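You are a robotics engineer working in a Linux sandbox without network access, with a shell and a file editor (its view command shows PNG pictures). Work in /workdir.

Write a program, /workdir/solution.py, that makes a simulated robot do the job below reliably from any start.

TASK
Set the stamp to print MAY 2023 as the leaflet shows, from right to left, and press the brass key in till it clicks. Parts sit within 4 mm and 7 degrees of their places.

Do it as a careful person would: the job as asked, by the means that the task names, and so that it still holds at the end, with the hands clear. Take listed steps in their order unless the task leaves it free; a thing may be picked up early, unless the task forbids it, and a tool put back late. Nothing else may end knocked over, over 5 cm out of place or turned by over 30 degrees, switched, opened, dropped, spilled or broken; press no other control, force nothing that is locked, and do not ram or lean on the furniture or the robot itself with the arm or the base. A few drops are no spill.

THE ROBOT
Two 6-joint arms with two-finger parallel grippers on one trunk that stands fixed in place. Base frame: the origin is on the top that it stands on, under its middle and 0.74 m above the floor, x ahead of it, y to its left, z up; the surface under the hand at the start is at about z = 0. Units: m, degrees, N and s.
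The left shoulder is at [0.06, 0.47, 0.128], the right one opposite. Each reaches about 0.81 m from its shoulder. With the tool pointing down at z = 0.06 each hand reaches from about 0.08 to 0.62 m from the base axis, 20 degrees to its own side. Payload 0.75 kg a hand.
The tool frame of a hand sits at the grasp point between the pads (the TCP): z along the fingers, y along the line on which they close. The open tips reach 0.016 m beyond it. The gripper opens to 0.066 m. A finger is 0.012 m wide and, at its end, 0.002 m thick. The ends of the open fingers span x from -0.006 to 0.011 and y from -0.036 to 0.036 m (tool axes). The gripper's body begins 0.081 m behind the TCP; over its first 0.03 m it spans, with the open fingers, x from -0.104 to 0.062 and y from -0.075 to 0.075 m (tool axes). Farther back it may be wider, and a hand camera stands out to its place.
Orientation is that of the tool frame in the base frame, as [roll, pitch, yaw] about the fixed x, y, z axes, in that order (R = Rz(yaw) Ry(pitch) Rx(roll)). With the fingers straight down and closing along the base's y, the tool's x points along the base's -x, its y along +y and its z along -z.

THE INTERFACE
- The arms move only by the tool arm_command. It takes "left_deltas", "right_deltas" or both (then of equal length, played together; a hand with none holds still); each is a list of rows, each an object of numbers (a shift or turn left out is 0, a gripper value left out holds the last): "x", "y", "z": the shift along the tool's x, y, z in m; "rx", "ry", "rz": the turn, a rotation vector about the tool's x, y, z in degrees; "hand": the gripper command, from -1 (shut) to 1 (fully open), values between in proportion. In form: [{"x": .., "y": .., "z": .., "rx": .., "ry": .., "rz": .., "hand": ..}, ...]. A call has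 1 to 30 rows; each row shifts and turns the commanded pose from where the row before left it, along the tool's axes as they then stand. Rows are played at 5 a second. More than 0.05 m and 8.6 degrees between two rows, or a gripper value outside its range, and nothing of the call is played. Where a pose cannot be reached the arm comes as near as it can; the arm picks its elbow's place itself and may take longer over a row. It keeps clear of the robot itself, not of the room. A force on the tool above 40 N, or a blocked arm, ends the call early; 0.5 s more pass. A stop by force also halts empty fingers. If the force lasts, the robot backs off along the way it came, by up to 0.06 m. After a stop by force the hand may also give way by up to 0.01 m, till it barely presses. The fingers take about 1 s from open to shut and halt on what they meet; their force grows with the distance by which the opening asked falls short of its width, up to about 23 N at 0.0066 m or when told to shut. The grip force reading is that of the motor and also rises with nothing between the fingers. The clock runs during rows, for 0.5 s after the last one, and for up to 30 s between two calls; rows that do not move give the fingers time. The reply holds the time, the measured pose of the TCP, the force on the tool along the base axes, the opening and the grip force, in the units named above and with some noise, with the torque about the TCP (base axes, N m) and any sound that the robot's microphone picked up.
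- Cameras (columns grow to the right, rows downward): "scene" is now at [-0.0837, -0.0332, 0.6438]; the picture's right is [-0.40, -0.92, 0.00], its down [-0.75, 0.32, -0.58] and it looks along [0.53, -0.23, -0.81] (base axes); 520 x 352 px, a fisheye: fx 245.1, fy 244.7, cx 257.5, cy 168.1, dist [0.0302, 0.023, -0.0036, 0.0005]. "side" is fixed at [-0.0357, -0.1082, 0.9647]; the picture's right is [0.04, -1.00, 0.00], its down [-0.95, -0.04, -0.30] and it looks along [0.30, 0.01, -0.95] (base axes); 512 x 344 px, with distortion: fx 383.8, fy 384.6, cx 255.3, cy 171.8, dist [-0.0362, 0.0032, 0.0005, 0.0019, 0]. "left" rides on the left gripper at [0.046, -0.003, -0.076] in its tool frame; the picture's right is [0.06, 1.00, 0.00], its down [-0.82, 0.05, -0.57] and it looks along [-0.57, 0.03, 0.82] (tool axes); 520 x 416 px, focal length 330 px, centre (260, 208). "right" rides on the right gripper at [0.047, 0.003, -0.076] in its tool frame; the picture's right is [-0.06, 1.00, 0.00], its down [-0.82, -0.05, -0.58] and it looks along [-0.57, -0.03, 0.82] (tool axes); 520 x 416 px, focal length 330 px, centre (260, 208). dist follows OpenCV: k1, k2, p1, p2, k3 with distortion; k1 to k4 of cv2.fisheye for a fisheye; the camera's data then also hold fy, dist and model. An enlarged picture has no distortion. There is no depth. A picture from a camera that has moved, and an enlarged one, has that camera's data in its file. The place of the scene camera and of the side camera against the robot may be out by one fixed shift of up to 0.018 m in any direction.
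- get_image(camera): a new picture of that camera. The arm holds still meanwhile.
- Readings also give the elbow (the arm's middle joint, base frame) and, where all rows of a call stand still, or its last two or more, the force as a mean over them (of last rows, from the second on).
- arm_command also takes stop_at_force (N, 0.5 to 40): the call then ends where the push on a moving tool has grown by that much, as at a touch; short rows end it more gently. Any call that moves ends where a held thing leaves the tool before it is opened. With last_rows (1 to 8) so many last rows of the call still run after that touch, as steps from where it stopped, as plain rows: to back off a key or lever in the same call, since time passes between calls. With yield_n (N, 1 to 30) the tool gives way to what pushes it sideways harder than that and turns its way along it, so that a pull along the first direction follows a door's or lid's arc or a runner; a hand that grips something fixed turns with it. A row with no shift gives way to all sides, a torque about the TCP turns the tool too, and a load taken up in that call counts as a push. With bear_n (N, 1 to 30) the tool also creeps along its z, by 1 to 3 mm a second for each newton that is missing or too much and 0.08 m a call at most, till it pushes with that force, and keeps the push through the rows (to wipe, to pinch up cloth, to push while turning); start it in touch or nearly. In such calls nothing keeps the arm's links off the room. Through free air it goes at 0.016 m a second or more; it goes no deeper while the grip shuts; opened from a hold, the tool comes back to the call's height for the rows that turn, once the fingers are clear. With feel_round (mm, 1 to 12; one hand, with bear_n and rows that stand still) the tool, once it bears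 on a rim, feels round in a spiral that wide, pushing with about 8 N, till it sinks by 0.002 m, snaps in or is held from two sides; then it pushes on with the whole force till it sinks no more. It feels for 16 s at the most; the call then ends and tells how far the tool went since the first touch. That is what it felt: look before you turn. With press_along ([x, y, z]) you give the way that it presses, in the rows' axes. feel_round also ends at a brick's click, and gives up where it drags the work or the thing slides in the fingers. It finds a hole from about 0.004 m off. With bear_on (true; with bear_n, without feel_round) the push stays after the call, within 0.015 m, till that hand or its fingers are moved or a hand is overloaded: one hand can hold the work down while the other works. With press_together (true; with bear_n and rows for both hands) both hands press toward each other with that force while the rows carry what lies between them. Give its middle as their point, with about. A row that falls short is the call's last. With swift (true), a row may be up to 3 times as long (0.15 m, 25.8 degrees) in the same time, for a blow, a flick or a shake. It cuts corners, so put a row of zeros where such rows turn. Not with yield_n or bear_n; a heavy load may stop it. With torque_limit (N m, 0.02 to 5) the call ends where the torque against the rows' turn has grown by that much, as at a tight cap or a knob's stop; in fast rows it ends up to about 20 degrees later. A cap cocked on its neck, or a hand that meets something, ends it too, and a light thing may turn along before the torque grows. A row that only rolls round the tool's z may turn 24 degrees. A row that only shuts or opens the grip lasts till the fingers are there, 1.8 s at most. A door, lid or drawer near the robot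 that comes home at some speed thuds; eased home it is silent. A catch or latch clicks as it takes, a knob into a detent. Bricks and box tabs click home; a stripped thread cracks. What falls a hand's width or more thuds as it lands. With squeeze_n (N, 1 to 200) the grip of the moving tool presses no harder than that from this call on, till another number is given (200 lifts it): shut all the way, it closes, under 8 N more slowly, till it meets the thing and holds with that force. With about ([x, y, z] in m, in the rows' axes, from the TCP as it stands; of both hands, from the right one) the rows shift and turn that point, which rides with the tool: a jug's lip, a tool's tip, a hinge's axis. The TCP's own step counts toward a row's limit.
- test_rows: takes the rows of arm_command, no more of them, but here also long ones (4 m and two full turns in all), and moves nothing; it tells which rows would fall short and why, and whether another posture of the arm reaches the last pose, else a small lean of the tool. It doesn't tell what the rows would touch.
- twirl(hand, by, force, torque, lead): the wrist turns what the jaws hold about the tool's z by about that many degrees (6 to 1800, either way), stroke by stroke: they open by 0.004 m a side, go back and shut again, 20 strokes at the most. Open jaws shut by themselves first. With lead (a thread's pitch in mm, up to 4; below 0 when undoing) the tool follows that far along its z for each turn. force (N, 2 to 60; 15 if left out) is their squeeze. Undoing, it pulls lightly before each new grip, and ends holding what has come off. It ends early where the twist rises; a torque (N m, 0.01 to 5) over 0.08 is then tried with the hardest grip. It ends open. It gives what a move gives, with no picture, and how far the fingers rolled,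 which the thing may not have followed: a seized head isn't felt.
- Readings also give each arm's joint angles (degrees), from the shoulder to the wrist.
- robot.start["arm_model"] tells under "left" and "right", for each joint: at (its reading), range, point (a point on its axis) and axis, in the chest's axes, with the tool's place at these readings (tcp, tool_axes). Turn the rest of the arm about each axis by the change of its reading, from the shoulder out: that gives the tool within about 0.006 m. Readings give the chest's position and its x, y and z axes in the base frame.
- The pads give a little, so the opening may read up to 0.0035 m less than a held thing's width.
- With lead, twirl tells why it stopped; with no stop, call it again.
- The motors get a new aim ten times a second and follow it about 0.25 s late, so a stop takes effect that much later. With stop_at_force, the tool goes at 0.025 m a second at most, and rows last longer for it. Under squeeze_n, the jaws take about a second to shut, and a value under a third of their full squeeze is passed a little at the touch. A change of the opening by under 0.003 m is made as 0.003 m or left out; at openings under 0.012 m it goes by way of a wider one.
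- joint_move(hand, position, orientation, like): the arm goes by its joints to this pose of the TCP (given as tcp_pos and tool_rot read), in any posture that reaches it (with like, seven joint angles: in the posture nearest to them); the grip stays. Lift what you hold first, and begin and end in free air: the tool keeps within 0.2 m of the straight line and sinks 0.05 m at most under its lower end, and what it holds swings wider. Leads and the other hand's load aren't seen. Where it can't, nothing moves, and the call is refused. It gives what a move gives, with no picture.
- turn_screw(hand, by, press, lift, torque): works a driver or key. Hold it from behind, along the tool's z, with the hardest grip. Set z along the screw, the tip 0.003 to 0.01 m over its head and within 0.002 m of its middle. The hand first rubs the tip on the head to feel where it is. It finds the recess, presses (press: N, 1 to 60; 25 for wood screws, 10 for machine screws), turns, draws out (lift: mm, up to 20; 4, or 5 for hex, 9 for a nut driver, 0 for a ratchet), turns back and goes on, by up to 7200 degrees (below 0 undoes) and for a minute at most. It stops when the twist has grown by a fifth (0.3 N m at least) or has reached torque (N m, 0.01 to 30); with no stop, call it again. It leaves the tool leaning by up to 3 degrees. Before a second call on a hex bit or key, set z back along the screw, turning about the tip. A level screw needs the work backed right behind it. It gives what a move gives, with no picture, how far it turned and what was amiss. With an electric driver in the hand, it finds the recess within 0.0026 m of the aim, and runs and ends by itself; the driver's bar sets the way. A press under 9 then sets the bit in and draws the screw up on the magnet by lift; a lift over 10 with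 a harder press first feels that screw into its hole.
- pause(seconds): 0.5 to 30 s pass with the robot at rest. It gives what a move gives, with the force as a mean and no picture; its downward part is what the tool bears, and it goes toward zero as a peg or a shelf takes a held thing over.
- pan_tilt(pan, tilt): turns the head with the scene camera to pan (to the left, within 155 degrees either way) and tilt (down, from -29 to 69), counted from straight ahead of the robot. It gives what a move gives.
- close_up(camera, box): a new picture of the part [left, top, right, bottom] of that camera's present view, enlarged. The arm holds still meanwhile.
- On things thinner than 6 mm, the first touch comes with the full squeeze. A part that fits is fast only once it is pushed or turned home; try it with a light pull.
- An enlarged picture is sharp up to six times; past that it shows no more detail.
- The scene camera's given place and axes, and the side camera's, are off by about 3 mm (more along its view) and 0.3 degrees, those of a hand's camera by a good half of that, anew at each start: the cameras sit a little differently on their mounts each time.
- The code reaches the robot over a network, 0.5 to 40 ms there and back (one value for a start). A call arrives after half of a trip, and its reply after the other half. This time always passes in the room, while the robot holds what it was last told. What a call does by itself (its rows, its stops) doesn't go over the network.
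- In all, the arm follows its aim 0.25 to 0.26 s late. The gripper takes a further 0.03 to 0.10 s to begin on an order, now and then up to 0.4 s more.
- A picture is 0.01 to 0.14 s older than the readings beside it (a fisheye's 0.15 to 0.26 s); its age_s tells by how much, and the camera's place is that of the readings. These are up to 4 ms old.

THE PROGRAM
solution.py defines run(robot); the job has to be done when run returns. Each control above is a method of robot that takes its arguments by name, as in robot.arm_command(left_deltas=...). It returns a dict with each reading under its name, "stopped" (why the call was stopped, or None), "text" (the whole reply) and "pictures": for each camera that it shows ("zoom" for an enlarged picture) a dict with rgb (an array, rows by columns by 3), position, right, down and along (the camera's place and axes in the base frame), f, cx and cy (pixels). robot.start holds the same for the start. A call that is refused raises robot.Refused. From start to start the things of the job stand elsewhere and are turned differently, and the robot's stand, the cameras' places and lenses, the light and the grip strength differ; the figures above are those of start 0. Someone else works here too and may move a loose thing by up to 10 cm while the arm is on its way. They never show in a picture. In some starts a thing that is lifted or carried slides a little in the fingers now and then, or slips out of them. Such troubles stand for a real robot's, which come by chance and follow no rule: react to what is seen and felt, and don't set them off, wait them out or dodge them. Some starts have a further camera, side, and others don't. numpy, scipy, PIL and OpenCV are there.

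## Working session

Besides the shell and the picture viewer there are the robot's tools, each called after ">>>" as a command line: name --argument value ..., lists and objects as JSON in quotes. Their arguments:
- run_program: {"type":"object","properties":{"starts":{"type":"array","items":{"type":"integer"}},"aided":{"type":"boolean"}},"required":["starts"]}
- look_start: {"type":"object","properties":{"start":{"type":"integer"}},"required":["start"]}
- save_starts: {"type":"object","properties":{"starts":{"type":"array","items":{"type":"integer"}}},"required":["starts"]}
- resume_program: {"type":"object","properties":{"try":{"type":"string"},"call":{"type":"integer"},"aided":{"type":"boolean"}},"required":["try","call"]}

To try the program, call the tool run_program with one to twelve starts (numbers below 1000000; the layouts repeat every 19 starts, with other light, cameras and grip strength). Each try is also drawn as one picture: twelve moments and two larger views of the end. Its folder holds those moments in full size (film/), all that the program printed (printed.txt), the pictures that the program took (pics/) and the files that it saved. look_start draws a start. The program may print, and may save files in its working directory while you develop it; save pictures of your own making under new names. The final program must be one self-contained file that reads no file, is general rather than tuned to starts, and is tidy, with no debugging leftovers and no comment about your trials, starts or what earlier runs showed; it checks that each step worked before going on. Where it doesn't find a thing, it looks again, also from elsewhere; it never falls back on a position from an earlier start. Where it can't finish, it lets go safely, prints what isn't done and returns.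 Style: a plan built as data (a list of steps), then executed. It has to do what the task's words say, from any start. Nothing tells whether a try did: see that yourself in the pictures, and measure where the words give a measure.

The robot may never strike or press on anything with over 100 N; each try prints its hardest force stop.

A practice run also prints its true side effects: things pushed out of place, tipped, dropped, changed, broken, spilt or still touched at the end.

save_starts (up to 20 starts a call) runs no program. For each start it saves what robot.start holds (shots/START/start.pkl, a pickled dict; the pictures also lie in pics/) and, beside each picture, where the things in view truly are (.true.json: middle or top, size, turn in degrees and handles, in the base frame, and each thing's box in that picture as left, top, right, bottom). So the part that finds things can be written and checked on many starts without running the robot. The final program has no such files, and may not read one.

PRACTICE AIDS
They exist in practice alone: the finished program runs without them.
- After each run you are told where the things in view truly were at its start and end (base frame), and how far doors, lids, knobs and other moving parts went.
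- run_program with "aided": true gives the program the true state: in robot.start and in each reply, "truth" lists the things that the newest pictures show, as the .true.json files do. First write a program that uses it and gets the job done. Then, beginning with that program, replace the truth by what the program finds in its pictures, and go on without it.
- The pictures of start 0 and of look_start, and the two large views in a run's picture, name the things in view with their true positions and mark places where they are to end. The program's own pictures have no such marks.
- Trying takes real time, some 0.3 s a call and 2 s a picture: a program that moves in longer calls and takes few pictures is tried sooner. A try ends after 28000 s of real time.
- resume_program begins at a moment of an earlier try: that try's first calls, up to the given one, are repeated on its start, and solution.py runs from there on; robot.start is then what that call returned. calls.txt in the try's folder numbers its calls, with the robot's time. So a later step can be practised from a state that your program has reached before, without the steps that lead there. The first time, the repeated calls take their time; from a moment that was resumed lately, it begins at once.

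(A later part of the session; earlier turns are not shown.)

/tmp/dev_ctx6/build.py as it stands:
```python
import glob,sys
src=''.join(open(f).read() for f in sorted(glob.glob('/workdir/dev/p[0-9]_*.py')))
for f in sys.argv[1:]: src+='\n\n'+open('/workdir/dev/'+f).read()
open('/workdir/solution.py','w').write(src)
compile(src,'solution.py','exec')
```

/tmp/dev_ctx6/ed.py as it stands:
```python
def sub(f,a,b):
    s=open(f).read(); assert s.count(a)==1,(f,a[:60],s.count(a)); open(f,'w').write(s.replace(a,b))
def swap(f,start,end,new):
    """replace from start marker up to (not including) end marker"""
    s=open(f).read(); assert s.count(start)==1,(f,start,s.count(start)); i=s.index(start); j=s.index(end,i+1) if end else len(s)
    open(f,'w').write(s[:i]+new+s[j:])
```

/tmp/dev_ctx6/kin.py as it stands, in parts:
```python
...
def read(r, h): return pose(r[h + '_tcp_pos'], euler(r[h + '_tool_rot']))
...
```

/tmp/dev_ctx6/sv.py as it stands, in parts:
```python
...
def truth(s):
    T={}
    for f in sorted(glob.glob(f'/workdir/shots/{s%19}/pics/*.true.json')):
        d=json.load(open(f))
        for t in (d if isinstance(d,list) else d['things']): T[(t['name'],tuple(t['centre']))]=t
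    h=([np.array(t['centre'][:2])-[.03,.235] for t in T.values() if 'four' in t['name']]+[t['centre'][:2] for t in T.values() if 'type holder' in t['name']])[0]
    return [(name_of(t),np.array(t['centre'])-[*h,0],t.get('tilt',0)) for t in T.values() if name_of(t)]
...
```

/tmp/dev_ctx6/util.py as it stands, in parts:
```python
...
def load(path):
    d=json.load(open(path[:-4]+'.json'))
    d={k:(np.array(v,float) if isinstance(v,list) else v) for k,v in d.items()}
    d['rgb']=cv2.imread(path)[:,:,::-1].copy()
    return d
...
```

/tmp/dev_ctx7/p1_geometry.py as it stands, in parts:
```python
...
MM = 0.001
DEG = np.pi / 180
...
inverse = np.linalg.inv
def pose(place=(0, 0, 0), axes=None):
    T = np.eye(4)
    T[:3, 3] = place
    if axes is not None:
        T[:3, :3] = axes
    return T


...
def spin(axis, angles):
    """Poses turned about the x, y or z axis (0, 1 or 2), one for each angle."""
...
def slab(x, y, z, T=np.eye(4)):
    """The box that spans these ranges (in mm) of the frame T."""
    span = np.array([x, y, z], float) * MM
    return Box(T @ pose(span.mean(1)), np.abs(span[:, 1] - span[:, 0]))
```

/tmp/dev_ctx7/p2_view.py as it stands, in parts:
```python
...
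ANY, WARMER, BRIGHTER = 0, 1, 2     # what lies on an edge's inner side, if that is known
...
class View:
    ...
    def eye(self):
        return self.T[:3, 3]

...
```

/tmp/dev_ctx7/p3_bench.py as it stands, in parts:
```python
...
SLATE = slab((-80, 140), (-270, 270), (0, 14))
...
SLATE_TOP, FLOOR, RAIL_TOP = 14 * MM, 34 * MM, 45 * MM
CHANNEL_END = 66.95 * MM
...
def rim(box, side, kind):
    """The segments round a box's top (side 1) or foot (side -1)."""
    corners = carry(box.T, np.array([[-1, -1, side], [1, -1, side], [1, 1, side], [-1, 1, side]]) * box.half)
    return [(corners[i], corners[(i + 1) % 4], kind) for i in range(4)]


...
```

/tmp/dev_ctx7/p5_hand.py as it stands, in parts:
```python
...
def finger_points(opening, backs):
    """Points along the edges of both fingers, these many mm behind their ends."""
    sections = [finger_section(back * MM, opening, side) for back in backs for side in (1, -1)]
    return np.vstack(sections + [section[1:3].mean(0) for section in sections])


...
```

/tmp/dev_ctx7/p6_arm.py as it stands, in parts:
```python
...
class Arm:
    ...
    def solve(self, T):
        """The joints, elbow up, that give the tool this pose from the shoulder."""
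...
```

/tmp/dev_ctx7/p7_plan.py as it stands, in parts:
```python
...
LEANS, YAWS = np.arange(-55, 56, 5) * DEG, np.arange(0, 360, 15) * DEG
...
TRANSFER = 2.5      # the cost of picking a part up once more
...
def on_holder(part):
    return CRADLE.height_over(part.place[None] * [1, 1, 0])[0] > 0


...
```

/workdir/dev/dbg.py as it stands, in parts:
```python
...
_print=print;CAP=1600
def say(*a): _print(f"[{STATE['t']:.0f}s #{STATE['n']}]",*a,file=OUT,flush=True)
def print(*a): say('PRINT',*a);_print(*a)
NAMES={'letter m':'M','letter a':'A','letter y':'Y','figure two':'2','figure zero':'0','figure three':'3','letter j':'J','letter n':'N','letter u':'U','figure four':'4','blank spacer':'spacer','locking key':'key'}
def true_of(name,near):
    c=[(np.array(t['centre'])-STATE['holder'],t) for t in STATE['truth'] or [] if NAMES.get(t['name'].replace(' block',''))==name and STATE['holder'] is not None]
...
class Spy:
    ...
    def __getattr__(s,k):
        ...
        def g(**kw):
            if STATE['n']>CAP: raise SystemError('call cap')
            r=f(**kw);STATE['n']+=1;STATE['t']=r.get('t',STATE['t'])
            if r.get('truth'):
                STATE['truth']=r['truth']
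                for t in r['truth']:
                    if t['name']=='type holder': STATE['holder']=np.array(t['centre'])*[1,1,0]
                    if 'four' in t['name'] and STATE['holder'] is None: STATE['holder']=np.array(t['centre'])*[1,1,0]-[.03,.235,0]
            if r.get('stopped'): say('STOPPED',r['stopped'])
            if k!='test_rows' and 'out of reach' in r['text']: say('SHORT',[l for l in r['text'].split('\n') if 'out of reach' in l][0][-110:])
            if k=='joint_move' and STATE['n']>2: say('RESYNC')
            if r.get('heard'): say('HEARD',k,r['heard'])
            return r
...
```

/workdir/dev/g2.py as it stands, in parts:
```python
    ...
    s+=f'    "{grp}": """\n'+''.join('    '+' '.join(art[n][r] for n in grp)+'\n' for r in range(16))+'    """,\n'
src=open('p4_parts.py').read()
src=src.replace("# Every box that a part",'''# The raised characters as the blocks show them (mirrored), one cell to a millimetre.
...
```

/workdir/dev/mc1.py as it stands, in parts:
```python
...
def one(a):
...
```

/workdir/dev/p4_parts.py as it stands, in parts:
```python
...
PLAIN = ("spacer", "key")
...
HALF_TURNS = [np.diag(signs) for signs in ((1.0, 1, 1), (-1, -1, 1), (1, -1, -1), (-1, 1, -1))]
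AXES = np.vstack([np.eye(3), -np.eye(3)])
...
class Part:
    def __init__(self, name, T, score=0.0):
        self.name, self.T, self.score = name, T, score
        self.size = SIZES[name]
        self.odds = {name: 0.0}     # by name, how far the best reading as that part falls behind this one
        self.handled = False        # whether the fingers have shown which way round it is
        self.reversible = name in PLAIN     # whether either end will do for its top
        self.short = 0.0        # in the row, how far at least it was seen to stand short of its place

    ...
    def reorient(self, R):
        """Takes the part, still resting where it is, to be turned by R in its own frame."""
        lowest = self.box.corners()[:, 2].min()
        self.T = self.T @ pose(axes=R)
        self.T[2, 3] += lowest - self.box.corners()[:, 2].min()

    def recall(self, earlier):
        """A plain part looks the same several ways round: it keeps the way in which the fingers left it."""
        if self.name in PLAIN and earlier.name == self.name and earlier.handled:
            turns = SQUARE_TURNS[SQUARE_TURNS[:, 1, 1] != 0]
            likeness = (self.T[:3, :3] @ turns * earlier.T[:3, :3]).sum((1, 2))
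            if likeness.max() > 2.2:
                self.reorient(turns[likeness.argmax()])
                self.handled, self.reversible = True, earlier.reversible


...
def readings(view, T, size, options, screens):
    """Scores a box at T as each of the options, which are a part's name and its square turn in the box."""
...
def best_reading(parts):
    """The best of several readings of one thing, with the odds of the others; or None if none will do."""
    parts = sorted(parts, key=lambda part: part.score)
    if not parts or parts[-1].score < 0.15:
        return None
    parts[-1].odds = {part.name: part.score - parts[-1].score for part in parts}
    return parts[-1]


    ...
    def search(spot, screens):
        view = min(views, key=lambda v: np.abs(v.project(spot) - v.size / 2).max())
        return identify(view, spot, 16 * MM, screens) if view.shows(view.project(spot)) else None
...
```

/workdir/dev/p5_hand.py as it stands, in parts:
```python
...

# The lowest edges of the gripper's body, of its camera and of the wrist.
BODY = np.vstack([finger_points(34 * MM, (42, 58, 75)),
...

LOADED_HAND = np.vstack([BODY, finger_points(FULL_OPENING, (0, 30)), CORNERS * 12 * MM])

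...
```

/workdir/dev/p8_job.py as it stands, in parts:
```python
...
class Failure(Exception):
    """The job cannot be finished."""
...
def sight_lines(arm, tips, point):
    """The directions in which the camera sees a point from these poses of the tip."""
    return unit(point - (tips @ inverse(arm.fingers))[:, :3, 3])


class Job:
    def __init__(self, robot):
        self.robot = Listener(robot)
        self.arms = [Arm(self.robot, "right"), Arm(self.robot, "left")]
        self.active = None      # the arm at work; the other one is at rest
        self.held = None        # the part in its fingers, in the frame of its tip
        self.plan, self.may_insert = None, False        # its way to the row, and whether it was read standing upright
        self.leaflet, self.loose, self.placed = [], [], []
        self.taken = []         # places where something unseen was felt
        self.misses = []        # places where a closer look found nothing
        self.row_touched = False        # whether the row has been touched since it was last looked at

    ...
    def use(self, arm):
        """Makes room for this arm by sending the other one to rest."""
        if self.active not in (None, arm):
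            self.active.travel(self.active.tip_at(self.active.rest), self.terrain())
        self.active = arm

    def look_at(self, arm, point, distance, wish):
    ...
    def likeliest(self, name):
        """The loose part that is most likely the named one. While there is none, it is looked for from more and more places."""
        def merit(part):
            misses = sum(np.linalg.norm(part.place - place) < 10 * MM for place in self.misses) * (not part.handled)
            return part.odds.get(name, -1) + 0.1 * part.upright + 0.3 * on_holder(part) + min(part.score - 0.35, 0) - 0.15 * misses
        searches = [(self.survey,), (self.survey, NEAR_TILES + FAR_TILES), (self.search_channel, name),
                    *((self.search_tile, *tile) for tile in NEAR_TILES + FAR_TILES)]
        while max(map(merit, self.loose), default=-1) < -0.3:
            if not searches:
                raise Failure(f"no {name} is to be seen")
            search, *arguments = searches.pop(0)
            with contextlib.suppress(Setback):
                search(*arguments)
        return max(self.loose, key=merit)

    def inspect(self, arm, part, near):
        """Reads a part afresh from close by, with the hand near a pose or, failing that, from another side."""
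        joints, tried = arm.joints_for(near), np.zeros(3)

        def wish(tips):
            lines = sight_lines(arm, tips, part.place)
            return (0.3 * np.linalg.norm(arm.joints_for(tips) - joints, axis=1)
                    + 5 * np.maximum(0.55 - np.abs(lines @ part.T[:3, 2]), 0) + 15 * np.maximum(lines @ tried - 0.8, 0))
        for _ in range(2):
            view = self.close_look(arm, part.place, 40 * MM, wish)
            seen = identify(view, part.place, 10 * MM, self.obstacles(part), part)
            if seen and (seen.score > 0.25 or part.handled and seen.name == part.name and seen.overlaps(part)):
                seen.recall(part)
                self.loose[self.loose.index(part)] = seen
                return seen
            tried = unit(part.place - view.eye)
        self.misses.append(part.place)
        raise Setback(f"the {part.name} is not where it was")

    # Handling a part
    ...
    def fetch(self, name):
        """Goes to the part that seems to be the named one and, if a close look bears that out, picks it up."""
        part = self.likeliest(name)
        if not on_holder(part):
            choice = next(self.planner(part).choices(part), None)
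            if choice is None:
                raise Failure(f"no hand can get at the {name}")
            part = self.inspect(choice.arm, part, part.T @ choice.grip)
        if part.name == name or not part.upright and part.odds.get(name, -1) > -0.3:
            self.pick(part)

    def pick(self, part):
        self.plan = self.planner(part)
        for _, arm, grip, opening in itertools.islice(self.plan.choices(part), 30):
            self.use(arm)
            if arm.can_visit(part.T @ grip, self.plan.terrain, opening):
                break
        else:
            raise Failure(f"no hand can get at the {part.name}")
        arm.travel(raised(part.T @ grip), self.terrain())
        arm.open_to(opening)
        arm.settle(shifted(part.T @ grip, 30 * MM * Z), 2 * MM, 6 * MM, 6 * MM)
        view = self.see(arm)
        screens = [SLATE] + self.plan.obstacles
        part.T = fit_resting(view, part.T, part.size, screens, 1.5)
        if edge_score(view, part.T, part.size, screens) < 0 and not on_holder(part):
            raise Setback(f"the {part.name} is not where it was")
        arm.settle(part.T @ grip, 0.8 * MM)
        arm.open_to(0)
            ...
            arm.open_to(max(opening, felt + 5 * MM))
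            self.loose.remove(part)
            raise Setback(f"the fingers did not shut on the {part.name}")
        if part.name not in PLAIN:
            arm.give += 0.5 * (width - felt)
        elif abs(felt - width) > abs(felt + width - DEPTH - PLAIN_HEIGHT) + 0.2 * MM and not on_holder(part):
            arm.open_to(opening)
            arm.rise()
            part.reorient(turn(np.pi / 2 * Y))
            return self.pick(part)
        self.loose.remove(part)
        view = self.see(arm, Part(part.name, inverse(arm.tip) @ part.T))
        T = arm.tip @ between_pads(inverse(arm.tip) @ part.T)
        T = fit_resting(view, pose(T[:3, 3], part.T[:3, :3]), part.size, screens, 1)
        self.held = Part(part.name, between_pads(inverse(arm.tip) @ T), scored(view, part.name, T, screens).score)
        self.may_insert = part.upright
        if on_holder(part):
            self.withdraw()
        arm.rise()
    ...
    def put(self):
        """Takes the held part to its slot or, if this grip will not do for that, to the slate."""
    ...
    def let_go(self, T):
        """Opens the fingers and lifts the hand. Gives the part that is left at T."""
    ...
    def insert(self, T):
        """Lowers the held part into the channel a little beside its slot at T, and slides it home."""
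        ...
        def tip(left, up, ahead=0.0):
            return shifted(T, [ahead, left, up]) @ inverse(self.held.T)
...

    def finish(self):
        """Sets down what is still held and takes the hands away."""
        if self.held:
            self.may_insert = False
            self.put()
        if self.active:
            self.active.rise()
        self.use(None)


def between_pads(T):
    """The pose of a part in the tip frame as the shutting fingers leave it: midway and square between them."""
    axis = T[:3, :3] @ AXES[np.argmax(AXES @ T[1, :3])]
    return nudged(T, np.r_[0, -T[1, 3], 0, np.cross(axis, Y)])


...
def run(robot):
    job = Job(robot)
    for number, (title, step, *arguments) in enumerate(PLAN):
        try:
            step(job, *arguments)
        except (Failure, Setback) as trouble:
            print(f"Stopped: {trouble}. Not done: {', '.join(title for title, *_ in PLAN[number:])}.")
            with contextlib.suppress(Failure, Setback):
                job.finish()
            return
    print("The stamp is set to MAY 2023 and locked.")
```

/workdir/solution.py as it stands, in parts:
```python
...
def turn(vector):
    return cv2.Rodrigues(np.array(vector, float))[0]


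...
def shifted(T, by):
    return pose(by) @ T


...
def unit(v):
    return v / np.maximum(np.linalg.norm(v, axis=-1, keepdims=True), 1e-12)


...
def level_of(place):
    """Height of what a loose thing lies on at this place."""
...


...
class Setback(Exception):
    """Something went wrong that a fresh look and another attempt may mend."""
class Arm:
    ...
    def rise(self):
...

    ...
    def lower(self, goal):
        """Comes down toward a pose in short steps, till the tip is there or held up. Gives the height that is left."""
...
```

```bash
cd /workdir/dev; cat > ly2.py <<'EOF'
# direction of the top of parts that lie beside the slate at the start, against the outward normal
from zz import *
from sv import truth
seen={}
for d in sorted(glob.glob('/workdir/runs/02[5-9]*')+glob.glob('/workdir/runs/03[01]*')):
    if not os.path.exists(d+'/log.pkl'): continue
    s=int(d.split('start')[1])%19;LOG=pickle.load(open(d+'/log.pkl','rb'));txt=open(d+'/dbg.txt').read()
    for n,p,tilt in truth(s):
        if tilt<30 or tilt>150: continue
        first=[e for e in LOG if e['held'] and e['held'][0]==n and np.linalg.norm((e['tip']@e['held'][1])[:3,3]-p)<.006]
        if not first: continue
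        e=first[0];T=e['tip']@e['held'][1];sign=1
        rest=[l for l in txt.split('\n') if (m:=re.search(r'#(\d+)\]',l)) and int(m[1])>e['n']]
        # first later held entry that stands vertical
        for f in LOG:
            if f['n']>e['n'] and f['held'] and f['held'][0]==n and abs((f['tip']@f['held'][1])[2,2])>.9:
                l=[l for l in rest if f'#{f["n"]}]' in l and 'held' in l]
                if l and (m:=re.search(r'tilt (\d+)',l[0])): sign=np.sign((f['tip']@f['held'][1])[2,2])*(1 if int(m[1])<90 else -1);break
        q=p[:2]-SLATE.T[:2,3];o=np.abs(q)-SLATE.half[:2];k=o.argmax();out=np.eye(2)[k]*np.sign(q[k])
        seen.setdefault((s,n,round(o[k]*1e3)),[]).append(round(float(sign*T[:2,2]@out),2))
for k,v in sorted(seen.items(),key=lambda kv:(kv[0][1] in PLAIN,kv[0][1],kv[0][2])): print(k,v)
EOF
python3 ly2.py
```

```text
(14, '0', 21) [0.89]
(13, '0', 26) [0.82, 0.82]
(7, '0', 26) [0.89]
(17, '0', 35) [0.99]
(1, '0', 38) [0.99]
(14, '2', 17) [0.97]
(17, '2', 25) [0.26]
(16, '2', 36) [0.97]
(10, '2', 38) [0.99]
(7, '2', 40) [0.98]
(16, '3', 31) [1.0]
(18, '3', 33) [0.83]
(14, '3', 38) [0.99]
(15, 'A', 20) [1.0]
(6, 'A', 27) [0.99]
(17, 'A', 27) [0.99]
(2, 'A', 30) [1.0, 1.0]
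(14, 'A', 35) [0.93, 0.93]
(9, 'M', 24) [0.93]
(5, 'M', 31) [0.97, 0.97, 0.97]
(17, 'Y', 13) [0.12]
(14, 'Y', 32) [0.94, 0.94]
(2, 'key', -88) [0.52, 0.52, 0.52]
(16, 'key', -32) [-0.33]
(9, 'key', -13) [-0.91, -0.91]
(8, 'key', -12) [-0.34]
(13, 'key', -10) [-0.35]
(17, 'key', -8) [0.51]
(15, 'key', -6) [0.99]
(3, 'key', -2) [0.62, 0.65]
(0, 'key', 11) [-1.0]
(11, 'key', 13) [0.99]
(10, 'key', 14) [-0.35]
(1, 'key', 17) [-0.04]
(18, 'key', 17) [-0.06]
(7, 'key', 35) [0.02, 0.04]
(6, 'key', 36) [0.22]
(5, 'key', 40) [0.11, 0.11]
(12, 'key', 40) [0.99]
(14, 'key', 42) [-0.32]
(0, 'spacer', 16) [-0.98]
(2, 'spacer', 17) [0.88, 0.88]
(16, 'spacer', 22) [0.99]
(13, 'spacer', 30) [0.99, 0.99]
```

```bash
cd /workdir/dev; cat > /tmp/e.py <<'EOF'
import sys; sys.path.insert(0,'/workdir/dev')
from ed import *
sub('p4_parts.py','''        self.reversible = name in PLAIN     # whether either end will do for its top
''','''        self.reversible = name == "key"     # whether either end may be its top
''')
sub('p4_parts.py','''    def recall(self, earlier):
''','''    def guess_top(self):
        """The spacer's ends look alike. Its top is the upper one or, where it has toppled off the slate, the outer one."""
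        offset = self.place - SLATE.T[:3, 3]
        outward = unit(offset - np.clip(offset, -SLATE.half, SLATE.half)) * (level_of(self.place) == 0)
        if self.name == "spacer" and self.T[:3, 2] @ (Z + outward) < 0:
            self.reorient(turn(np.pi * X))

    def recall(self, earlier):
''')
sub('p4_parts.py','''    parts[-1].odds = {part.name: part.score - parts[-1].score for part in parts}
    return parts[-1]
''','''    best = parts[-1]
    best.odds = {part.name: part.score - best.score for part in parts}
    best.guess_top()
    return best
''')
sub('p8_job.py','''            part.reorient(turn(np.pi / 2 * Y))
''','''            part.reorient(turn(np.pi / 2 * Y))
            part.guess_top()
''')
sub('p8_job.py','''            if choice is None:
                raise Failure(f"no hand can get at the {name}")
''','''            if choice is None:
                raise self.missed(part, "is out of reach")
''')
sub('p8_job.py','''        else:
            raise Failure(f"no hand can get at the {part.name}")
''','''        else:
            raise self.missed(part, "is out of reach")
''')
sub('p8_job.py','''        self.misses.append(part.place)
        raise Setback(f"the {part.name} is not where it was")
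''','''        raise self.missed(part, "is not where it was")

    def missed(self, part, why):
        """Notes that nothing came of a part's place, so that others are tried first."""
        self.misses.append(part.place)
        return Setback(f"the {part.name} {why}")
''')
sub('p8_job.py','''        self.misses = []        # places where a closer look found nothing''','''        self.misses = []        # places where nothing could be fetched''')
sub('p8_job.py','''raise Failure(f"no {name} is to be seen")''','''raise Failure(f"no {name} is to be seen within reach")''')
swap('p8_job.py','''    def finish(self):''','''

def between_pads''','''    def finish(self):
        """Sets down what is still held, on the slate or else where the hand is, and takes the hands away."""
        arm, self.may_insert = self.active, False
        if self.held:
            with contextlib.suppress(Failure, Setback):
                self.put()
        if self.held:
            arm.lower(shifted(arm.tip, -arm.tip[2, 3] * Z))
            self.let_go(arm.tip @ self.held.T)
        if arm:
            arm.rise()
        self.use(None)
''')
EOF
python3 /tmp/e.py; python3 build.py; python3 -m pyflakes ../solution.py; python3 - <<'EOF'
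import re,collections
s=open('/workdir/solution.py').read()
c=collections.Counter(re.findall(r'[A-Za-z_]\w*',s))
names=set(re.findall(r'^\s*(?:def|class) (\w+)',s,re.M))|set(re.findall(r'\b([A-Z][A-Z_]+)\b',s))|set(re.findall(r'self\.(\w+)',s))
print([n for n in names if c[n]<2])
print(sorted(((len(l),i+1) for i,l in enumerate(s.split('\n')) if len(l)>130),reverse=True))
EOF
```

```text
['INTER_LINEAR', 'MORPH_ELLIPSE', '__getattr__']
[(137, 1380), (136, 397), (135, 770), (134, 742), (131, 1563), (131, 1231)]
python3.13: No module named pyflakes
```

```bash
cd /workdir/dev; awk 'length>124 {print FILENAME": "FNR": "$0}' p*.py
```

```text
p3_bench.py: 34:     return rim(slab((-14.7, 14.7), (-71.4, 71.4), (44, 45)), 1, ANY) + rim(slab((-11.3, 11.3), (-68.4, 68.4), (44, 45)), 1, ANY)
p3_bench.py: 95:     """Where a pattern of weights best matches what is grey or white on the wooden table: the match (1 at best) and the pose."""
p3_bench.py: 113:     _, T = pale_patch(view, np.arange(-0.1, 0.7, 4 * MM), np.arange(-0.7, 0.7, 4 * MM), SLATE_TOP, pattern, np.arange(-30, 31, 2) * DEG)
p4_parts.py: 288:             boxes += [(like, shifted(T, (like[2] - shape[2]) / 2 * Z), 3) for like in shapes if np.allclose(like, shape, atol=2 * MM)]
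p4_parts.py: 316:     for y, roll, lift in itertools.product(np.arange(row_end + 4 * MM, CHANNEL_END, 4 * MM), np.arange(0, 180, 15) * DEG, (0, 7 * MM)):
p4_parts.py: 322:     return best_reading(part for _, T in fits[:12] for part in readings(view, T, size, [(name, R) for R in HALF_TURNS], screens))
p5_hand.py: 38:                   [(x * MM, y * MM, z * MM) for x, z, half in ((-36, -97, 75), (36, -97, 75), (-72, -97, 24), (-107, -97, 24),
p6_arm.py: 14: FIRST_DOUBT = np.diag(np.r_[[2.5 * DEG] * 6, np.array([12, 12, 3]) * MM, [0.5 * DEG] * 3, [2 * MM] * 3, [0.25 * DEG] * 3] ** 2)
p6_arm.py: 46:         return spin(2, q[0]) @ spin(1, q[1]) @ upper @ spin(1, q[2]) @ fore @ spin(2, q[3]) @ spin(1, q[4]) @ spin(2, q[5]) @ hand
p6_arm.py: 242:         """Takes the tip through places, given from where it is, in short steps that each make up for the last one's miss."""
p6_arm.py: 249:         """Adds to the downward push of the tip by flexing each joint as that force would, and steers it back over a goal."""
p6_arm.py: 292:         return self.solve(inverse(self.shoulder) @ pose([0.28, np.copysign(0.44, self.shoulder[1, 3]), 0.27]) @ spin(1, np.pi))
p7_plan.py: 8: DIRECTIONS = np.concatenate([pose(axes=next(R for R in SQUARE_TURNS if R[:, 1] @ axis > 0.5)) @ spin(1, np.arange(0, 360, 5) * DEG)
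p7_plan.py: 96:         lean = np.clip(np.round((np.arctan2(R[..., 2, 0], -R[..., 2, 2]) - LEANS[0]) / (5 * DEG)), 0, len(LEANS) - 1).astype(int)
p7_plan.py: 108:         """By pose of the slot and grip, the cost of setting the part; margin 1 leaves room for a grip that comes out amiss."""
p7_plan.py: 157:         poses, costs = np.concatenate([self.slots, rests]), np.r_[np.minimum(insert, np.where(insert < np.inf, TRANSFER, np.inf)), stage]
p8_job.py: 115:                 self.look_at(arm, point, 0.115, lambda tips: 8 * (1 - sight_lines(arm, tips, point) @ line) - 3 * tips[:, 2, 2])
p8_job.py: 168:         """The loose part that is most likely the named one. While there is none, it is looked for from more and more places."""
p8_job.py: 171:             return part.odds.get(name, -1) + 0.1 * part.upright + 0.3 * on_holder(part) + min(part.score - 0.35, 0) - 0.15 * misses
p8_job.py: 361:         """Whether the last part of the row is seen to stand in its place, or so near that the next one will push it home."""
p8_job.py: 424:         """Presses the key in. Its ends look alike but it latches only one way up: if it does not click, it is turned over."""
```

```bash
cd /workdir/dev; cat > /tmp/e.py <<'EOF'
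import sys; sys.path.insert(0,'/workdir/dev')
from ed import *
sub('p3_bench.py','''    return rim(slab((-14.7, 14.7), (-71.4, 71.4), (44, 45)), 1, ANY) + rim(slab((-11.3, 11.3), (-68.4, 68.4), (44, 45)), 1, ANY)
''','''    outer, inner = slab((-14.7, 14.7), (-71.4, 71.4), (44, 45)), slab((-11.3, 11.3), (-68.4, 68.4), (44, 45))
    return rim(outer, 1, ANY) + rim(inner, 1, ANY)
''')
sub('p3_bench.py','''"""Where a pattern of weights best matches what is grey or white on the wooden table: the match (1 at best) and the pose."""''','''"""The best match (1 at most) of a pattern of weights with what is grey or white on the wooden table, and its pose."""''')
sub('p3_bench.py','''4 * MM), SLATE_TOP, pattern, np.arange(-30, 31, 2) * DEG)''','''4 * MM), SLATE_TOP, pattern,
                      np.arange(-30, 31, 2) * DEG)''')
sub('p4_parts.py','''3) for like in shapes if np.allclose(like, shape, atol=2 * MM)]''','''3)
                      for like in shapes if np.allclose(like, shape, atol=2 * MM)]''')
sub('p4_parts.py','''    for y, roll, lift in itertools.product(np.arange(row_end + 4 * MM, CHANNEL_END, 4 * MM), np.arange(0, 180, 15) * DEG, (0, 7 * MM)):
''','''    places, rolls = np.arange(row_end + 4 * MM, CHANNEL_END, 4 * MM), np.arange(0, 180, 15) * DEG
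    for y, roll, lift in itertools.product(places, rolls, (0, 7 * MM)):
''')
sub('p4_parts.py','''    return best_reading(part for _, T in fits[:12] for part in readings(view, T, size, [(name, R) for R in HALF_TURNS], screens))
''','''    options = [(name, R) for R in HALF_TURNS]
    return best_reading(part for _, T in fits[:12] for part in readings(view, T, size, options, screens))
''')
swap('p5_hand.py','# The lowest edges of the gripper','LOADED_HAND','''# The lowest edges of the gripper's body, of its camera and of the wrist: x, z and half of the length along y, in mm.
BODY_EDGES = [(-36, -97, 75), (36, -97, 75), (-72, -97, 24), (-107, -97, 24), (-107, -135, 24), (60, -92, 14), (66, -125, 14)]
BODY = np.vstack([finger_points(34 * MM, (42, 58, 75)),
                  np.array([(x, y, z) for x, z, half in BODY_EDGES for y in np.linspace(-half, half, half // 12 + 1)]) * MM])
''')
sub('p6_arm.py','''FIRST_DOUBT = np.diag(np.r_[[2.5 * DEG] * 6, np.array([12, 12, 3]) * MM, [0.5 * DEG] * 3, [2 * MM] * 3, [0.25 * DEG] * 3] ** 2)''','''FIRST_DOUBT = np.diag(np.r_[[2.5 * DEG] * 6, 12 * MM, 12 * MM, 3 * MM, [0.5 * DEG] * 3, [2 * MM] * 3, [0.25 * DEG] * 3] ** 2)''')
sub('p6_arm.py','''        return spin(2, q[0]) @ spin(1, q[1]) @ upper @ spin(1, q[2]) @ fore @ spin(2, q[3]) @ spin(1, q[4]) @ spin(2, q[5]) @ hand
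''','''        wrist = spin(2, q[3]) @ spin(1, q[4]) @ spin(2, q[5])
        return spin(2, q[0]) @ spin(1, q[1]) @ upper @ spin(1, q[2]) @ fore @ wrist @ hand
''')
sub('p6_arm.py','''"""Takes the tip through places, given from where it is, in short steps that each make up for the last one's miss."""''','''"""Takes the tip through places, given from where it is, in short steps that each make up for the last miss."""''')
sub('p6_arm.py','''"""Adds to the downward push of the tip by flexing each joint as that force would, and steers it back over a goal."""''','''"""Adds to the tip's downward push by flexing each joint as that force would, and steers it back over a goal."""''')
sub('p6_arm.py','''        return self.solve(inverse(self.shoulder) @ pose([0.28, np.copysign(0.44, self.shoulder[1, 3]), 0.27]) @ spin(1, np.pi))''','''        aside = pose([0.28, np.copysign(0.44, self.shoulder[1, 3]), 0.27]) @ spin(1, np.pi)
        return self.solve(inverse(self.shoulder) @ aside)''')
sub('p7_plan.py','''@ axis > 0.5)) @ spin(1, np.arange(0, 360, 5) * DEG)
                             for axis in AXES])''','''@ axis > 0.5))
                             @ spin(1, np.arange(0, 360, 5) * DEG) for axis in AXES])''')
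sub('p7_plan.py','''        lean = np.clip(np.round((np.arctan2(R[..., 2, 0], -R[..., 2, 2]) - LEANS[0]) / (5 * DEG)), 0, len(LEANS) - 1).astype(int)
''','''        lean = np.abs(np.arctan2(R[..., 2, :1], -R[..., 2, 2:]) - LEANS).argmin(-1)
''')
sub('p7_plan.py','''"""By pose of the slot and grip, the cost of setting the part; margin 1 leaves room for a grip that comes out amiss."""''','''"""By pose of the slot and grip, the cost of setting the part; margin 1 leaves room for a grip that is a bit off."""''')
sub('p7_plan.py','''        poses, costs = np.concatenate([self.slots, rests]), np.r_[np.minimum(insert, np.where(insert < np.inf, TRANSFER, np.inf)), stage]
''','''        insert[insert < np.inf] = np.minimum(insert[insert < np.inf], TRANSFER)
        poses, costs = np.concatenate([self.slots, rests]), np.r_[insert, stage]
''')
sub('p8_job.py','''                self.look_at(arm, point, 0.115, lambda tips: 8 * (1 - sight_lines(arm, tips, point) @ line) - 3 * tips[:, 2, 2])
''','''                self.look_at(arm, point, 0.115,
                             lambda tips: 8 * (1 - sight_lines(arm, tips, point) @ line) - 3 * tips[:, 2, 2])
''')
sub('p8_job.py','''"""The loose part that is most likely the named one. While there is none, it is looked for from more and more places."""''','''"""The loose part that is most likely the named one. While there is none, it is sought from ever more places."""''')
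sub('p8_job.py','''            return part.odds.get(name, -1) + 0.1 * part.upright + 0.3 * on_holder(part) + min(part.score - 0.35, 0) - 0.15 * misses
''','''            doubt = max(0.35 - part.score, 0) + 0.15 * misses
            return part.odds.get(name, -1) + 0.1 * part.upright + 0.3 * on_holder(part) - doubt
''')
sub('p8_job.py','''"""Whether the last part of the row is seen to stand in its place, or so near that the next one will push it home."""''','''"""Whether the row's last part is seen to stand in its place, or so near that the next one will push it home."""''')
sub('p8_job.py','''"""Presses the key in. Its ends look alike but it latches only one way up: if it does not click, it is turned over."""''','''"""Presses the key in. Its ends look alike but it latches only one way up, so without a click it is turned over."""''')
sub('p8_job.py','''        except (Failure, Setback) as trouble:
''','''        except Exception as trouble:        # whatever went wrong, the hands are to be left empty and clear
''')
sub('dbg.py',"raise SystemError('call cap')","raise KeyboardInterrupt('call cap')")
sub('dbg.py',"def print(*a): say('PRINT',*a);_print(*a)","def print(*a):\n    say('PRINT',*a);_print(*a)\n    if str(a[0]).startswith('Stopped'): say(traceback.format_exc())")
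EOF
python3 /tmp/e.py; python3 build.py dbg.py; sed -i 's/^N=45/N=6/' mc1.py; python3 mc1.py
```

```text
0.15 0.020833333333333332
0.2 0.0
0.25 0.0
0.3 0.0
```

>>> run_program --starts '[76,78,70,73,61,74]' --aided true

```text
start 76: the program ran to its end; ended at 916 s after 730 calls; force stops 0; side effects: none; picture: runs/033_start76/film.png
truly, at the start (base frame, m): letter m block middle [0.233, 0.006, 0.027], turned -63.0 degrees; letter a block middle [0.369, 0.053, 0.027], turned 33.0 degrees; letter y block middle [0.253, -0.071, 0.027], turned 169.0 degrees; blank spacer middle [0.456, -0.035, 0.005], turned -33.0 degrees; figure two block middle [0.428, 0.118, 0.027], turned -134.0 degrees; figure zero block middle [0.279, -0.386, 0.013], turned -94.0 degrees; figure two block middle [0.186, 0.097, 0.013], turned 53.0 degrees; figure three block middle [0.391, -0.068, 0.027], turned 161.0 degrees; locking key middle [0.451, -0.21, 0.007], turned -179.0 degrees; figure four block middle [0.33, 0.16, 0.027], turned -92.0 degrees; letter u block middle [0.27, 0.16, 0.027], turned -88.0 degrees; type holder middle [0.3, -0.075, 0.03], turned -90.0 degrees; letter n block middle [0.33, -0.255, 0.027], turned -91.0 degrees; typesetting slate middle [0.33, -0.075, 0.011], turned -90.0 degrees; letter j block middle [0.39, -0.255, 0.027], turned -89.0 degrees; stamp leaflet middle [0.605, -0.064, 0.133], turned -89.0 degrees
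truly, at the end (base frame, m): letter m block middle [0.3, -0.131, 0.047], turned -90.0 degrees; letter a block middle [0.3, -0.112, 0.047], turned -90.0 degrees; letter y block middle [0.3, -0.095, 0.047], turned -90.0 degrees; blank spacer middle [0.3, -0.082, 0.045], turned 90.0 degrees; figure two block middle [0.3, -0.043, 0.047], turned -90.0 degrees; figure zero block middle [0.3, -0.057, 0.047], turned -90.0 degrees; figure two block middle [0.3, -0.071, 0.047], turned -90.0 degrees; figure three block middle [0.3, -0.03, 0.047], turned -90.0 degrees; locking key middle [0.3, -0.016, 0.045], turned 90.0 degrees; letter n block middle [0.33, -0.255, 0.027], turned -91.0 degrees; red ink pad lid middle [0.175, 0.597, 0.008], turned -73.0 degrees; letter j block middle [0.39, -0.255, 0.027], turned -89.0 degrees; ink pad block middle [0.26, 0.672, 0.013], turned -90.0 degrees; blue ink pad lid middle [0.175, 0.672, 0.008], turned -88.0 degrees; letter u block middle [0.27, 0.16, 0.027], turned -88.0 degrees; figure four block middle [0.33, 0.16, 0.027], turned -92.0 degrees
The key does not click; turning it over
The stamp is set to MAY 2023 and locked.
sim 916 calls 730 real 1300 cpu 115 MB 394

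start 78: the program ran to its end; ended at 945 s after 740 calls; force stops 0; side effects: none; picture: runs/033_start78/film.png
truly, at the start (base frame, m): letter m block middle [0.365, -0.089, 0.027], turned -43.0 degrees; letter a block middle [0.19, 0.231, 0.009], turned -80.0 degrees; letter y block middle [0.398, -0.051, 0.027], turned -171.0 degrees; blank spacer middle [0.266, 0.262, 0.005], turned 177.0 degrees; figure two block middle [0.189, -0.126, 0.013], turned 41.0 degrees; figure zero block middle [0.433, 0.027, 0.027], turned 161.0 degrees; figure two block middle [0.254, -0.117, 0.027], turned -75.0 degrees; figure three block middle [0.222, -0.188, 0.027], turned 67.0 degrees; locking key middle [0.308, -0.126, 0.021], turned -61.0 degrees; type holder middle [0.3, -0.025, 0.03], turned -90.0 degrees; typesetting slate middle [0.33, -0.025, 0.011], turned -90.0 degrees; figure four block middle [0.33, 0.21, 0.027], turned -92.0 degrees; letter u block middle [0.27, 0.21, 0.027], turned -88.0 degrees; stamp leaflet middle [0.598, 0.011, 0.133], turned -91.0 degrees; letter n block middle [0.33, -0.205, 0.027], turned -91.0 degrees; letter j block middle [0.39, -0.205, 0.027], turned -89.0 degrees
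truly, at the end (base frame, m): letter m block middle [0.301, -0.082, 0.047], turned -90.0 degrees; letter a block middle [0.3, -0.062, 0.047], turned -90.0 degrees; letter y block middle [0.301, -0.045, 0.047], turned -90.0 degrees; blank spacer middle [0.3, -0.032, 0.045], turned -90.0 degrees; figure two block middle [0.301, 0.007, 0.047], turned -90.0 degrees; figure zero block middle [0.301, -0.007, 0.047], turned 90.0 degrees; figure two block middle [0.301, -0.021, 0.047], turned -90.0 degrees; figure three block middle [0.3, 0.02, 0.047], turned -90.0 degrees; locking key middle [0.3, 0.034, 0.045], turned -90.0 degrees; letter u block middle [0.27, 0.21, 0.027], turned -88.0 degrees; figure four block middle [0.33, 0.21, 0.027], turned -92.0 degrees; letter n block middle [0.33, -0.205, 0.027], turned -91.0 degrees; red ink pad lid middle [0.175, 0.647, 0.008], turned -73.0 degrees; letter j block middle [0.39, -0.205, 0.027], turned -89.0 degrees; ink pad block middle [0.26, 0.722, 0.013], turned -90.0 degrees; blue ink pad lid middle [0.175, 0.722, 0.008], turned -88.0 degrees
the M is not where it was; looking again
The key does not click; turning it over
The stamp is set to MAY 2023 and locked.
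sim 945 calls 740 real 1372 cpu 140 MB 391

start 70: the program ran to its end; ended at 827 s after 624 calls; force stops 0; side effects: none; picture: runs/033_start70/film.png
truly, at the start (base frame, m): letter m block middle [0.274, -0.121, 0.027], turned 6.0 degrees; letter a block middle [0.137, 0.235, 0.027], turned 169.0 degrees; letter y block middle [0.307, -0.241, 0.027], turned 102.0 degrees; blank spacer middle [0.09, -0.077, 0.005], turned -173.0 degrees; figure two block middle [0.089, -0.203, 0.013], turned 173.0 degrees; figure zero block middle [0.149, -0.321, 0.007], turned -59.0 degrees; figure two block middle [0.209, 0.083, 0.027], turned -169.0 degrees; figure three block middle [0.174, -0.124, 0.027], turned 116.0 degrees; locking key middle [0.13, -0.131, 0.021], turned 76.0 degrees; letter j block middle [0.29, -0.205, 0.027], turned -89.0 degrees; letter n block middle [0.23, -0.205, 0.027], turned -91.0 degrees; cloth middle [0.336, 0.725, 0.019], its own corners [[0.415, 0.715, 0.001], [0.371, 0.634, 0.003], [0.228, 0.659, 0.022], [0.36, 0.782, 0.003]], 23% lying open; figure four block middle [0.23, 0.21, 0.027], turned -92.0 degrees; letter u block middle [0.17, 0.21, 0.027], turned -87.0 degrees; ink pad block middle [0.16, 0.722, 0.013], turned -90.0 degrees
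truly, at the end (base frame, m): letter m block middle [0.2, -0.082, 0.047], turned -90.0 degrees; letter a block middle [0.2, -0.062, 0.047], turned -90.0 degrees; letter y block middle [0.2, -0.045, 0.047], turned -90.0 degrees; blank spacer middle [0.2, -0.033, 0.045], turned 90.0 degrees; figure two block middle [0.2, -0.021, 0.047], turned -90.0 degrees; figure zero block middle [0.2, -0.007, 0.047], turned -90.0 degrees; figure two block middle [0.2, 0.007, 0.047], turned -90.0 degrees; figure three block middle [0.2, 0.02, 0.047], turned -90.0 degrees; locking key middle [0.2, 0.034, 0.045], turned -90.0 degrees; figure four block middle [0.23, 0.21, 0.027], turned -92.0 degrees; letter j block middle [0.29, -0.205, 0.027], turned -89.0 degrees; letter n block middle [0.23, -0.205, 0.027], turned -91.0 degrees; letter u block middle [0.17, 0.21, 0.027], turned -87.0 degrees; cloth middle [0.336, 0.725, 0.019], its own corners [[0.415, 0.715, 0.001], [0.371, 0.634, 0.003], [0.228, 0.659, 0.022], [0.36, 0.782, 0.003]], 23% lying open; red ink pad lid middle [0.075, 0.647, 0.008], turned -73.0 degrees; ink pad block middle [0.16, 0.722, 0.013], turned -90.0 degrees
the M is not where it was; looking again
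The stamp is set to MAY 2023 and locked.
sim 827 calls 624 real 1146 cpu 133 MB 388

start 73: the program ran to its end; ended at 1055 s after 851 calls; force stops 0; side effects: none; picture: runs/033_start73/film.png
truly, at the start (base frame, m): letter m block middle [0.2, -0.153, 0.027], turned -54.0 degrees; letter a block middle [0.306, 0.018, 0.027], turned 89.0 degrees; letter y block middle [0.13, 0.011, 0.027], turned -125.0 degrees; blank spacer middle [0.362, -0.035, 0.005], turned 143.0 degrees; figure two block middle [0.085, -0.308, 0.007], turned 97.0 degrees; figure zero block middle [0.245, 0.054, 0.027], turned -61.0 degrees; figure two block middle [0.304, -0.084, 0.027], turned 141.0 degrees; figure three block middle [0.371, -0.215, 0.006], turned 79.0 degrees; locking key middle [0.294, -0.263, 0.021], turned -20.0 degrees; cloth middle [0.336, 0.725, 0.019], its own corners [[0.415, 0.715, 0.001], [0.371, 0.634, 0.003], [0.228, 0.659, 0.022], [0.36, 0.782, 0.003]], 23% lying open; figure four block middle [0.23, 0.21, 0.027], turned -92.0 degrees; letter j block middle [0.29, -0.205, 0.027], turned -89.0 degrees; letter n block middle [0.23, -0.205, 0.027], turned -91.0 degrees; letter u block middle [0.17, 0.21, 0.027], turned -87.0 degrees; ink pad block middle [0.16, 0.722, 0.013], turned -90.0 degrees; red ink pad lid middle [0.075, 0.647, 0.008], turned -73.0 degrees
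truly, at the end (base frame, m): letter m block middle [0.2, -0.081, 0.047], turned -90.0 degrees; letter a block middle [0.2, -0.061, 0.047], turned -90.0 degrees; letter y block middle [0.2, -0.044, 0.047], turned -90.0 degrees; blank spacer middle [0.2, -0.032, 0.045], turned 90.0 degrees; figure two block middle [0.2, 0.008, 0.047], turned -90.0 degrees; figure zero block middle [0.2, -0.006, 0.047], turned 90.0 degrees; figure two block middle [0.2, -0.02, 0.047], turned -90.0 degrees; figure three block middle [0.2, 0.021, 0.047], turned -90.0 degrees; locking key middle [0.2, 0.035, 0.045], turned 90.0 degrees; figure four block middle [0.23, 0.21, 0.027], turned -92.0 degrees; letter j block middle [0.29, -0.205, 0.027], turned -89.0 degrees; letter n block middle [0.23, -0.205, 0.027], turned -91.0 degrees; letter u block middle [0.17, 0.21, 0.027], turned -87.0 degrees; cloth middle [0.336, 0.725, 0.019], its own corners [[0.415, 0.715, 0.001], [0.371, 0.634, 0.003], [0.228, 0.659, 0.022], [0.36, 0.782, 0.003]], 23% lying open; red ink pad lid middle [0.075, 0.647, 0.008], turned -73.0 degrees; ink pad block middle [0.16, 0.722, 0.013], turned -90.0 degrees
The key does not click; turning it over
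The stamp is set to MAY 2023 and locked.
sim 1055 calls 851 real 1534 cpu 127 MB 396

start 61: the program ran to its end; ended at 1001 s after 821 calls; force stops 0; side effects: none; picture: runs/033_start61/film.png
truly, at the start (base frame, m): letter m block middle [0.096, -0.048, 0.027], turned 137.0 degrees; letter a block middle [0.282, -0.141, 0.027], turned 53.0 degrees; letter y block middle [0.225, -0.264, 0.027], turned -57.0 degrees; blank spacer middle [0.083, -0.095, 0.025], turned -136.0 degrees; figure two block middle [0.254, -0.09, 0.027], turned -176.0 degrees; figure zero block middle [0.251, -0.016, 0.027], turned 25.0 degrees; figure two block middle [0.274, 0.029, 0.027], turned 9.0 degrees; figure three block middle [0.215, 0.016, 0.027], turned -46.0 degrees; locking key middle [0.308, -0.19, 0.011], turned -10.0 degrees; stamp leaflet middle [0.452, -0.059, 0.133], turned -93.0 degrees; type holder middle [0.15, -0.025, 0.03], turned -90.0 degrees; typesetting slate middle [0.18, -0.025, 0.011], turned -90.0 degrees; figure four block middle [0.18, 0.21, 0.027], turned -92.0 degrees; letter j block middle [0.24, -0.205, 0.027], turned -89.0 degrees; letter n block middle [0.18, -0.205, 0.027], turned -91.0 degrees; letter u block middle [0.12, 0.21, 0.027], turned -87.0 degrees
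truly, at the end (base frame, m): letter m block middle [0.15, -0.082, 0.047], turned -90.0 degrees; letter a block middle [0.15, -0.062, 0.047], turned -90.0 degrees; letter y block middle [0.15, -0.045, 0.047], turned -90.0 degrees; blank spacer middle [0.15, -0.033, 0.045], turned -90.0 degrees; figure two block middle [0.15, -0.021, 0.047], turned -90.0 degrees; figure zero block middle [0.15, -0.007, 0.047], turned 90.0 degrees; figure two block middle [0.15, 0.007, 0.047], turned -90.0 degrees; figure three block middle [0.15, 0.02, 0.047], turned -90.0 degrees; locking key middle [0.15, 0.034, 0.045], turned -90.0 degrees; figure four block middle [0.18, 0.21, 0.027], turned -92.0 degrees; letter j block middle [0.24, -0.205, 0.027], turned -89.0 degrees; letter n block middle [0.18, -0.205, 0.027], turned -91.0 degrees; letter u block middle [0.12, 0.21, 0.027], turned -87.0 degrees; cloth middle [0.286, 0.725, 0.019], its own corners [[0.365, 0.715, 0.001], [0.321, 0.634, 0.003], [0.178, 0.659, 0.022], [0.31, 0.782, 0.003]], 23% lying open; red ink pad lid middle [0.025, 0.647, 0.008], turned -73.0 degrees; ink pad block middle [0.11, 0.722, 0.013], turned -90.0 degrees
the key is not where it was; looking again
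The key does not click; turning it over
The stamp is set to MAY 2023 and locked.
sim 1001 calls 821 real 1446 cpu 130 MB 394

start 74: the program ran to its end; ended at 1080 s after 873 calls; force stops 0; side effects: none; picture: runs/033_start74/film.png
truly, at the start (base frame, m): letter m block middle [0.3, 0.041, 0.027], turned -180.0 degrees; letter a block middle [0.093, -0.021, 0.01], turned 82.0 degrees; letter y block middle [0.353, -0.082, 0.01], turned -174.0 degrees; blank spacer middle [0.275, -0.005, 0.025], turned 25.0 degrees; figure two block middle [0.19, -0.32, 0.01], turned 105.0 degrees; figure zero block middle [0.375, -0.187, 0.01], turned 82.0 degrees; figure two block middle [0.16, -0.149, 0.027], turned -48.0 degrees; figure three block middle [0.184, -0.222, 0.027], turned -141.0 degrees; locking key middle [0.128, -0.287, 0.021], turned -102.0 degrees; letter j block middle [0.29, -0.205, 0.027], turned -89.0 degrees; cloth middle [0.336, 0.725, 0.019], its own corners [[0.415, 0.715, 0.001], [0.371, 0.634, 0.003], [0.228, 0.659, 0.022], [0.36, 0.782, 0.003]], 23% lying open; letter n block middle [0.23, -0.205, 0.027], turned -91.0 degrees; figure four block middle [0.23, 0.21, 0.027], turned -92.0 degrees; letter u block middle [0.17, 0.21, 0.027], turned -87.0 degrees; ink pad block middle [0.16, 0.722, 0.013], turned -90.0 degrees; red ink pad lid middle [0.075, 0.647, 0.008], turned -73.0 degrees
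truly, at the end (base frame, m): letter m block middle [0.2, -0.081, 0.047], turned -90.0 degrees; letter a block middle [0.2, -0.062, 0.047], turned -90.0 degrees; letter y block middle [0.2, -0.045, 0.047], turned -90.0 degrees; blank spacer middle [0.2, -0.032, 0.045], turned -90.0 degrees; figure two block middle [0.2, 0.007, 0.047], turned -90.0 degrees; figure zero block middle [0.2, -0.007, 0.047], turned -90.0 degrees; figure two block middle [0.2, -0.021, 0.047], turned -90.0 degrees; figure three block middle [0.2, 0.02, 0.047], turned -90.0 degrees; locking key middle [0.2, 0.035, 0.045], turned 90.0 degrees; letter j block middle [0.29, -0.205, 0.027], turned -89.0 degrees; figure four block middle [0.23, 0.21, 0.027], turned -92.0 degrees; letter n block middle [0.23, -0.205, 0.027], turned -91.0 degrees; letter u block middle [0.17, 0.21, 0.027], turned -87.0 degrees; cloth middle [0.336, 0.725, 0.019], its own corners [[0.415, 0.715, 0.001], [0.371, 0.634, 0.003], [0.228, 0.659, 0.022], [0.36, 0.782, 0.003]], 23% lying open; ink pad block middle [0.16, 0.722, 0.013], turned -90.0 degrees
The key does not click; turning it over
The stamp is set to MAY 2023 and locked.
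sim 1080 calls 873 real 1555 cpu 131 MB 397
```

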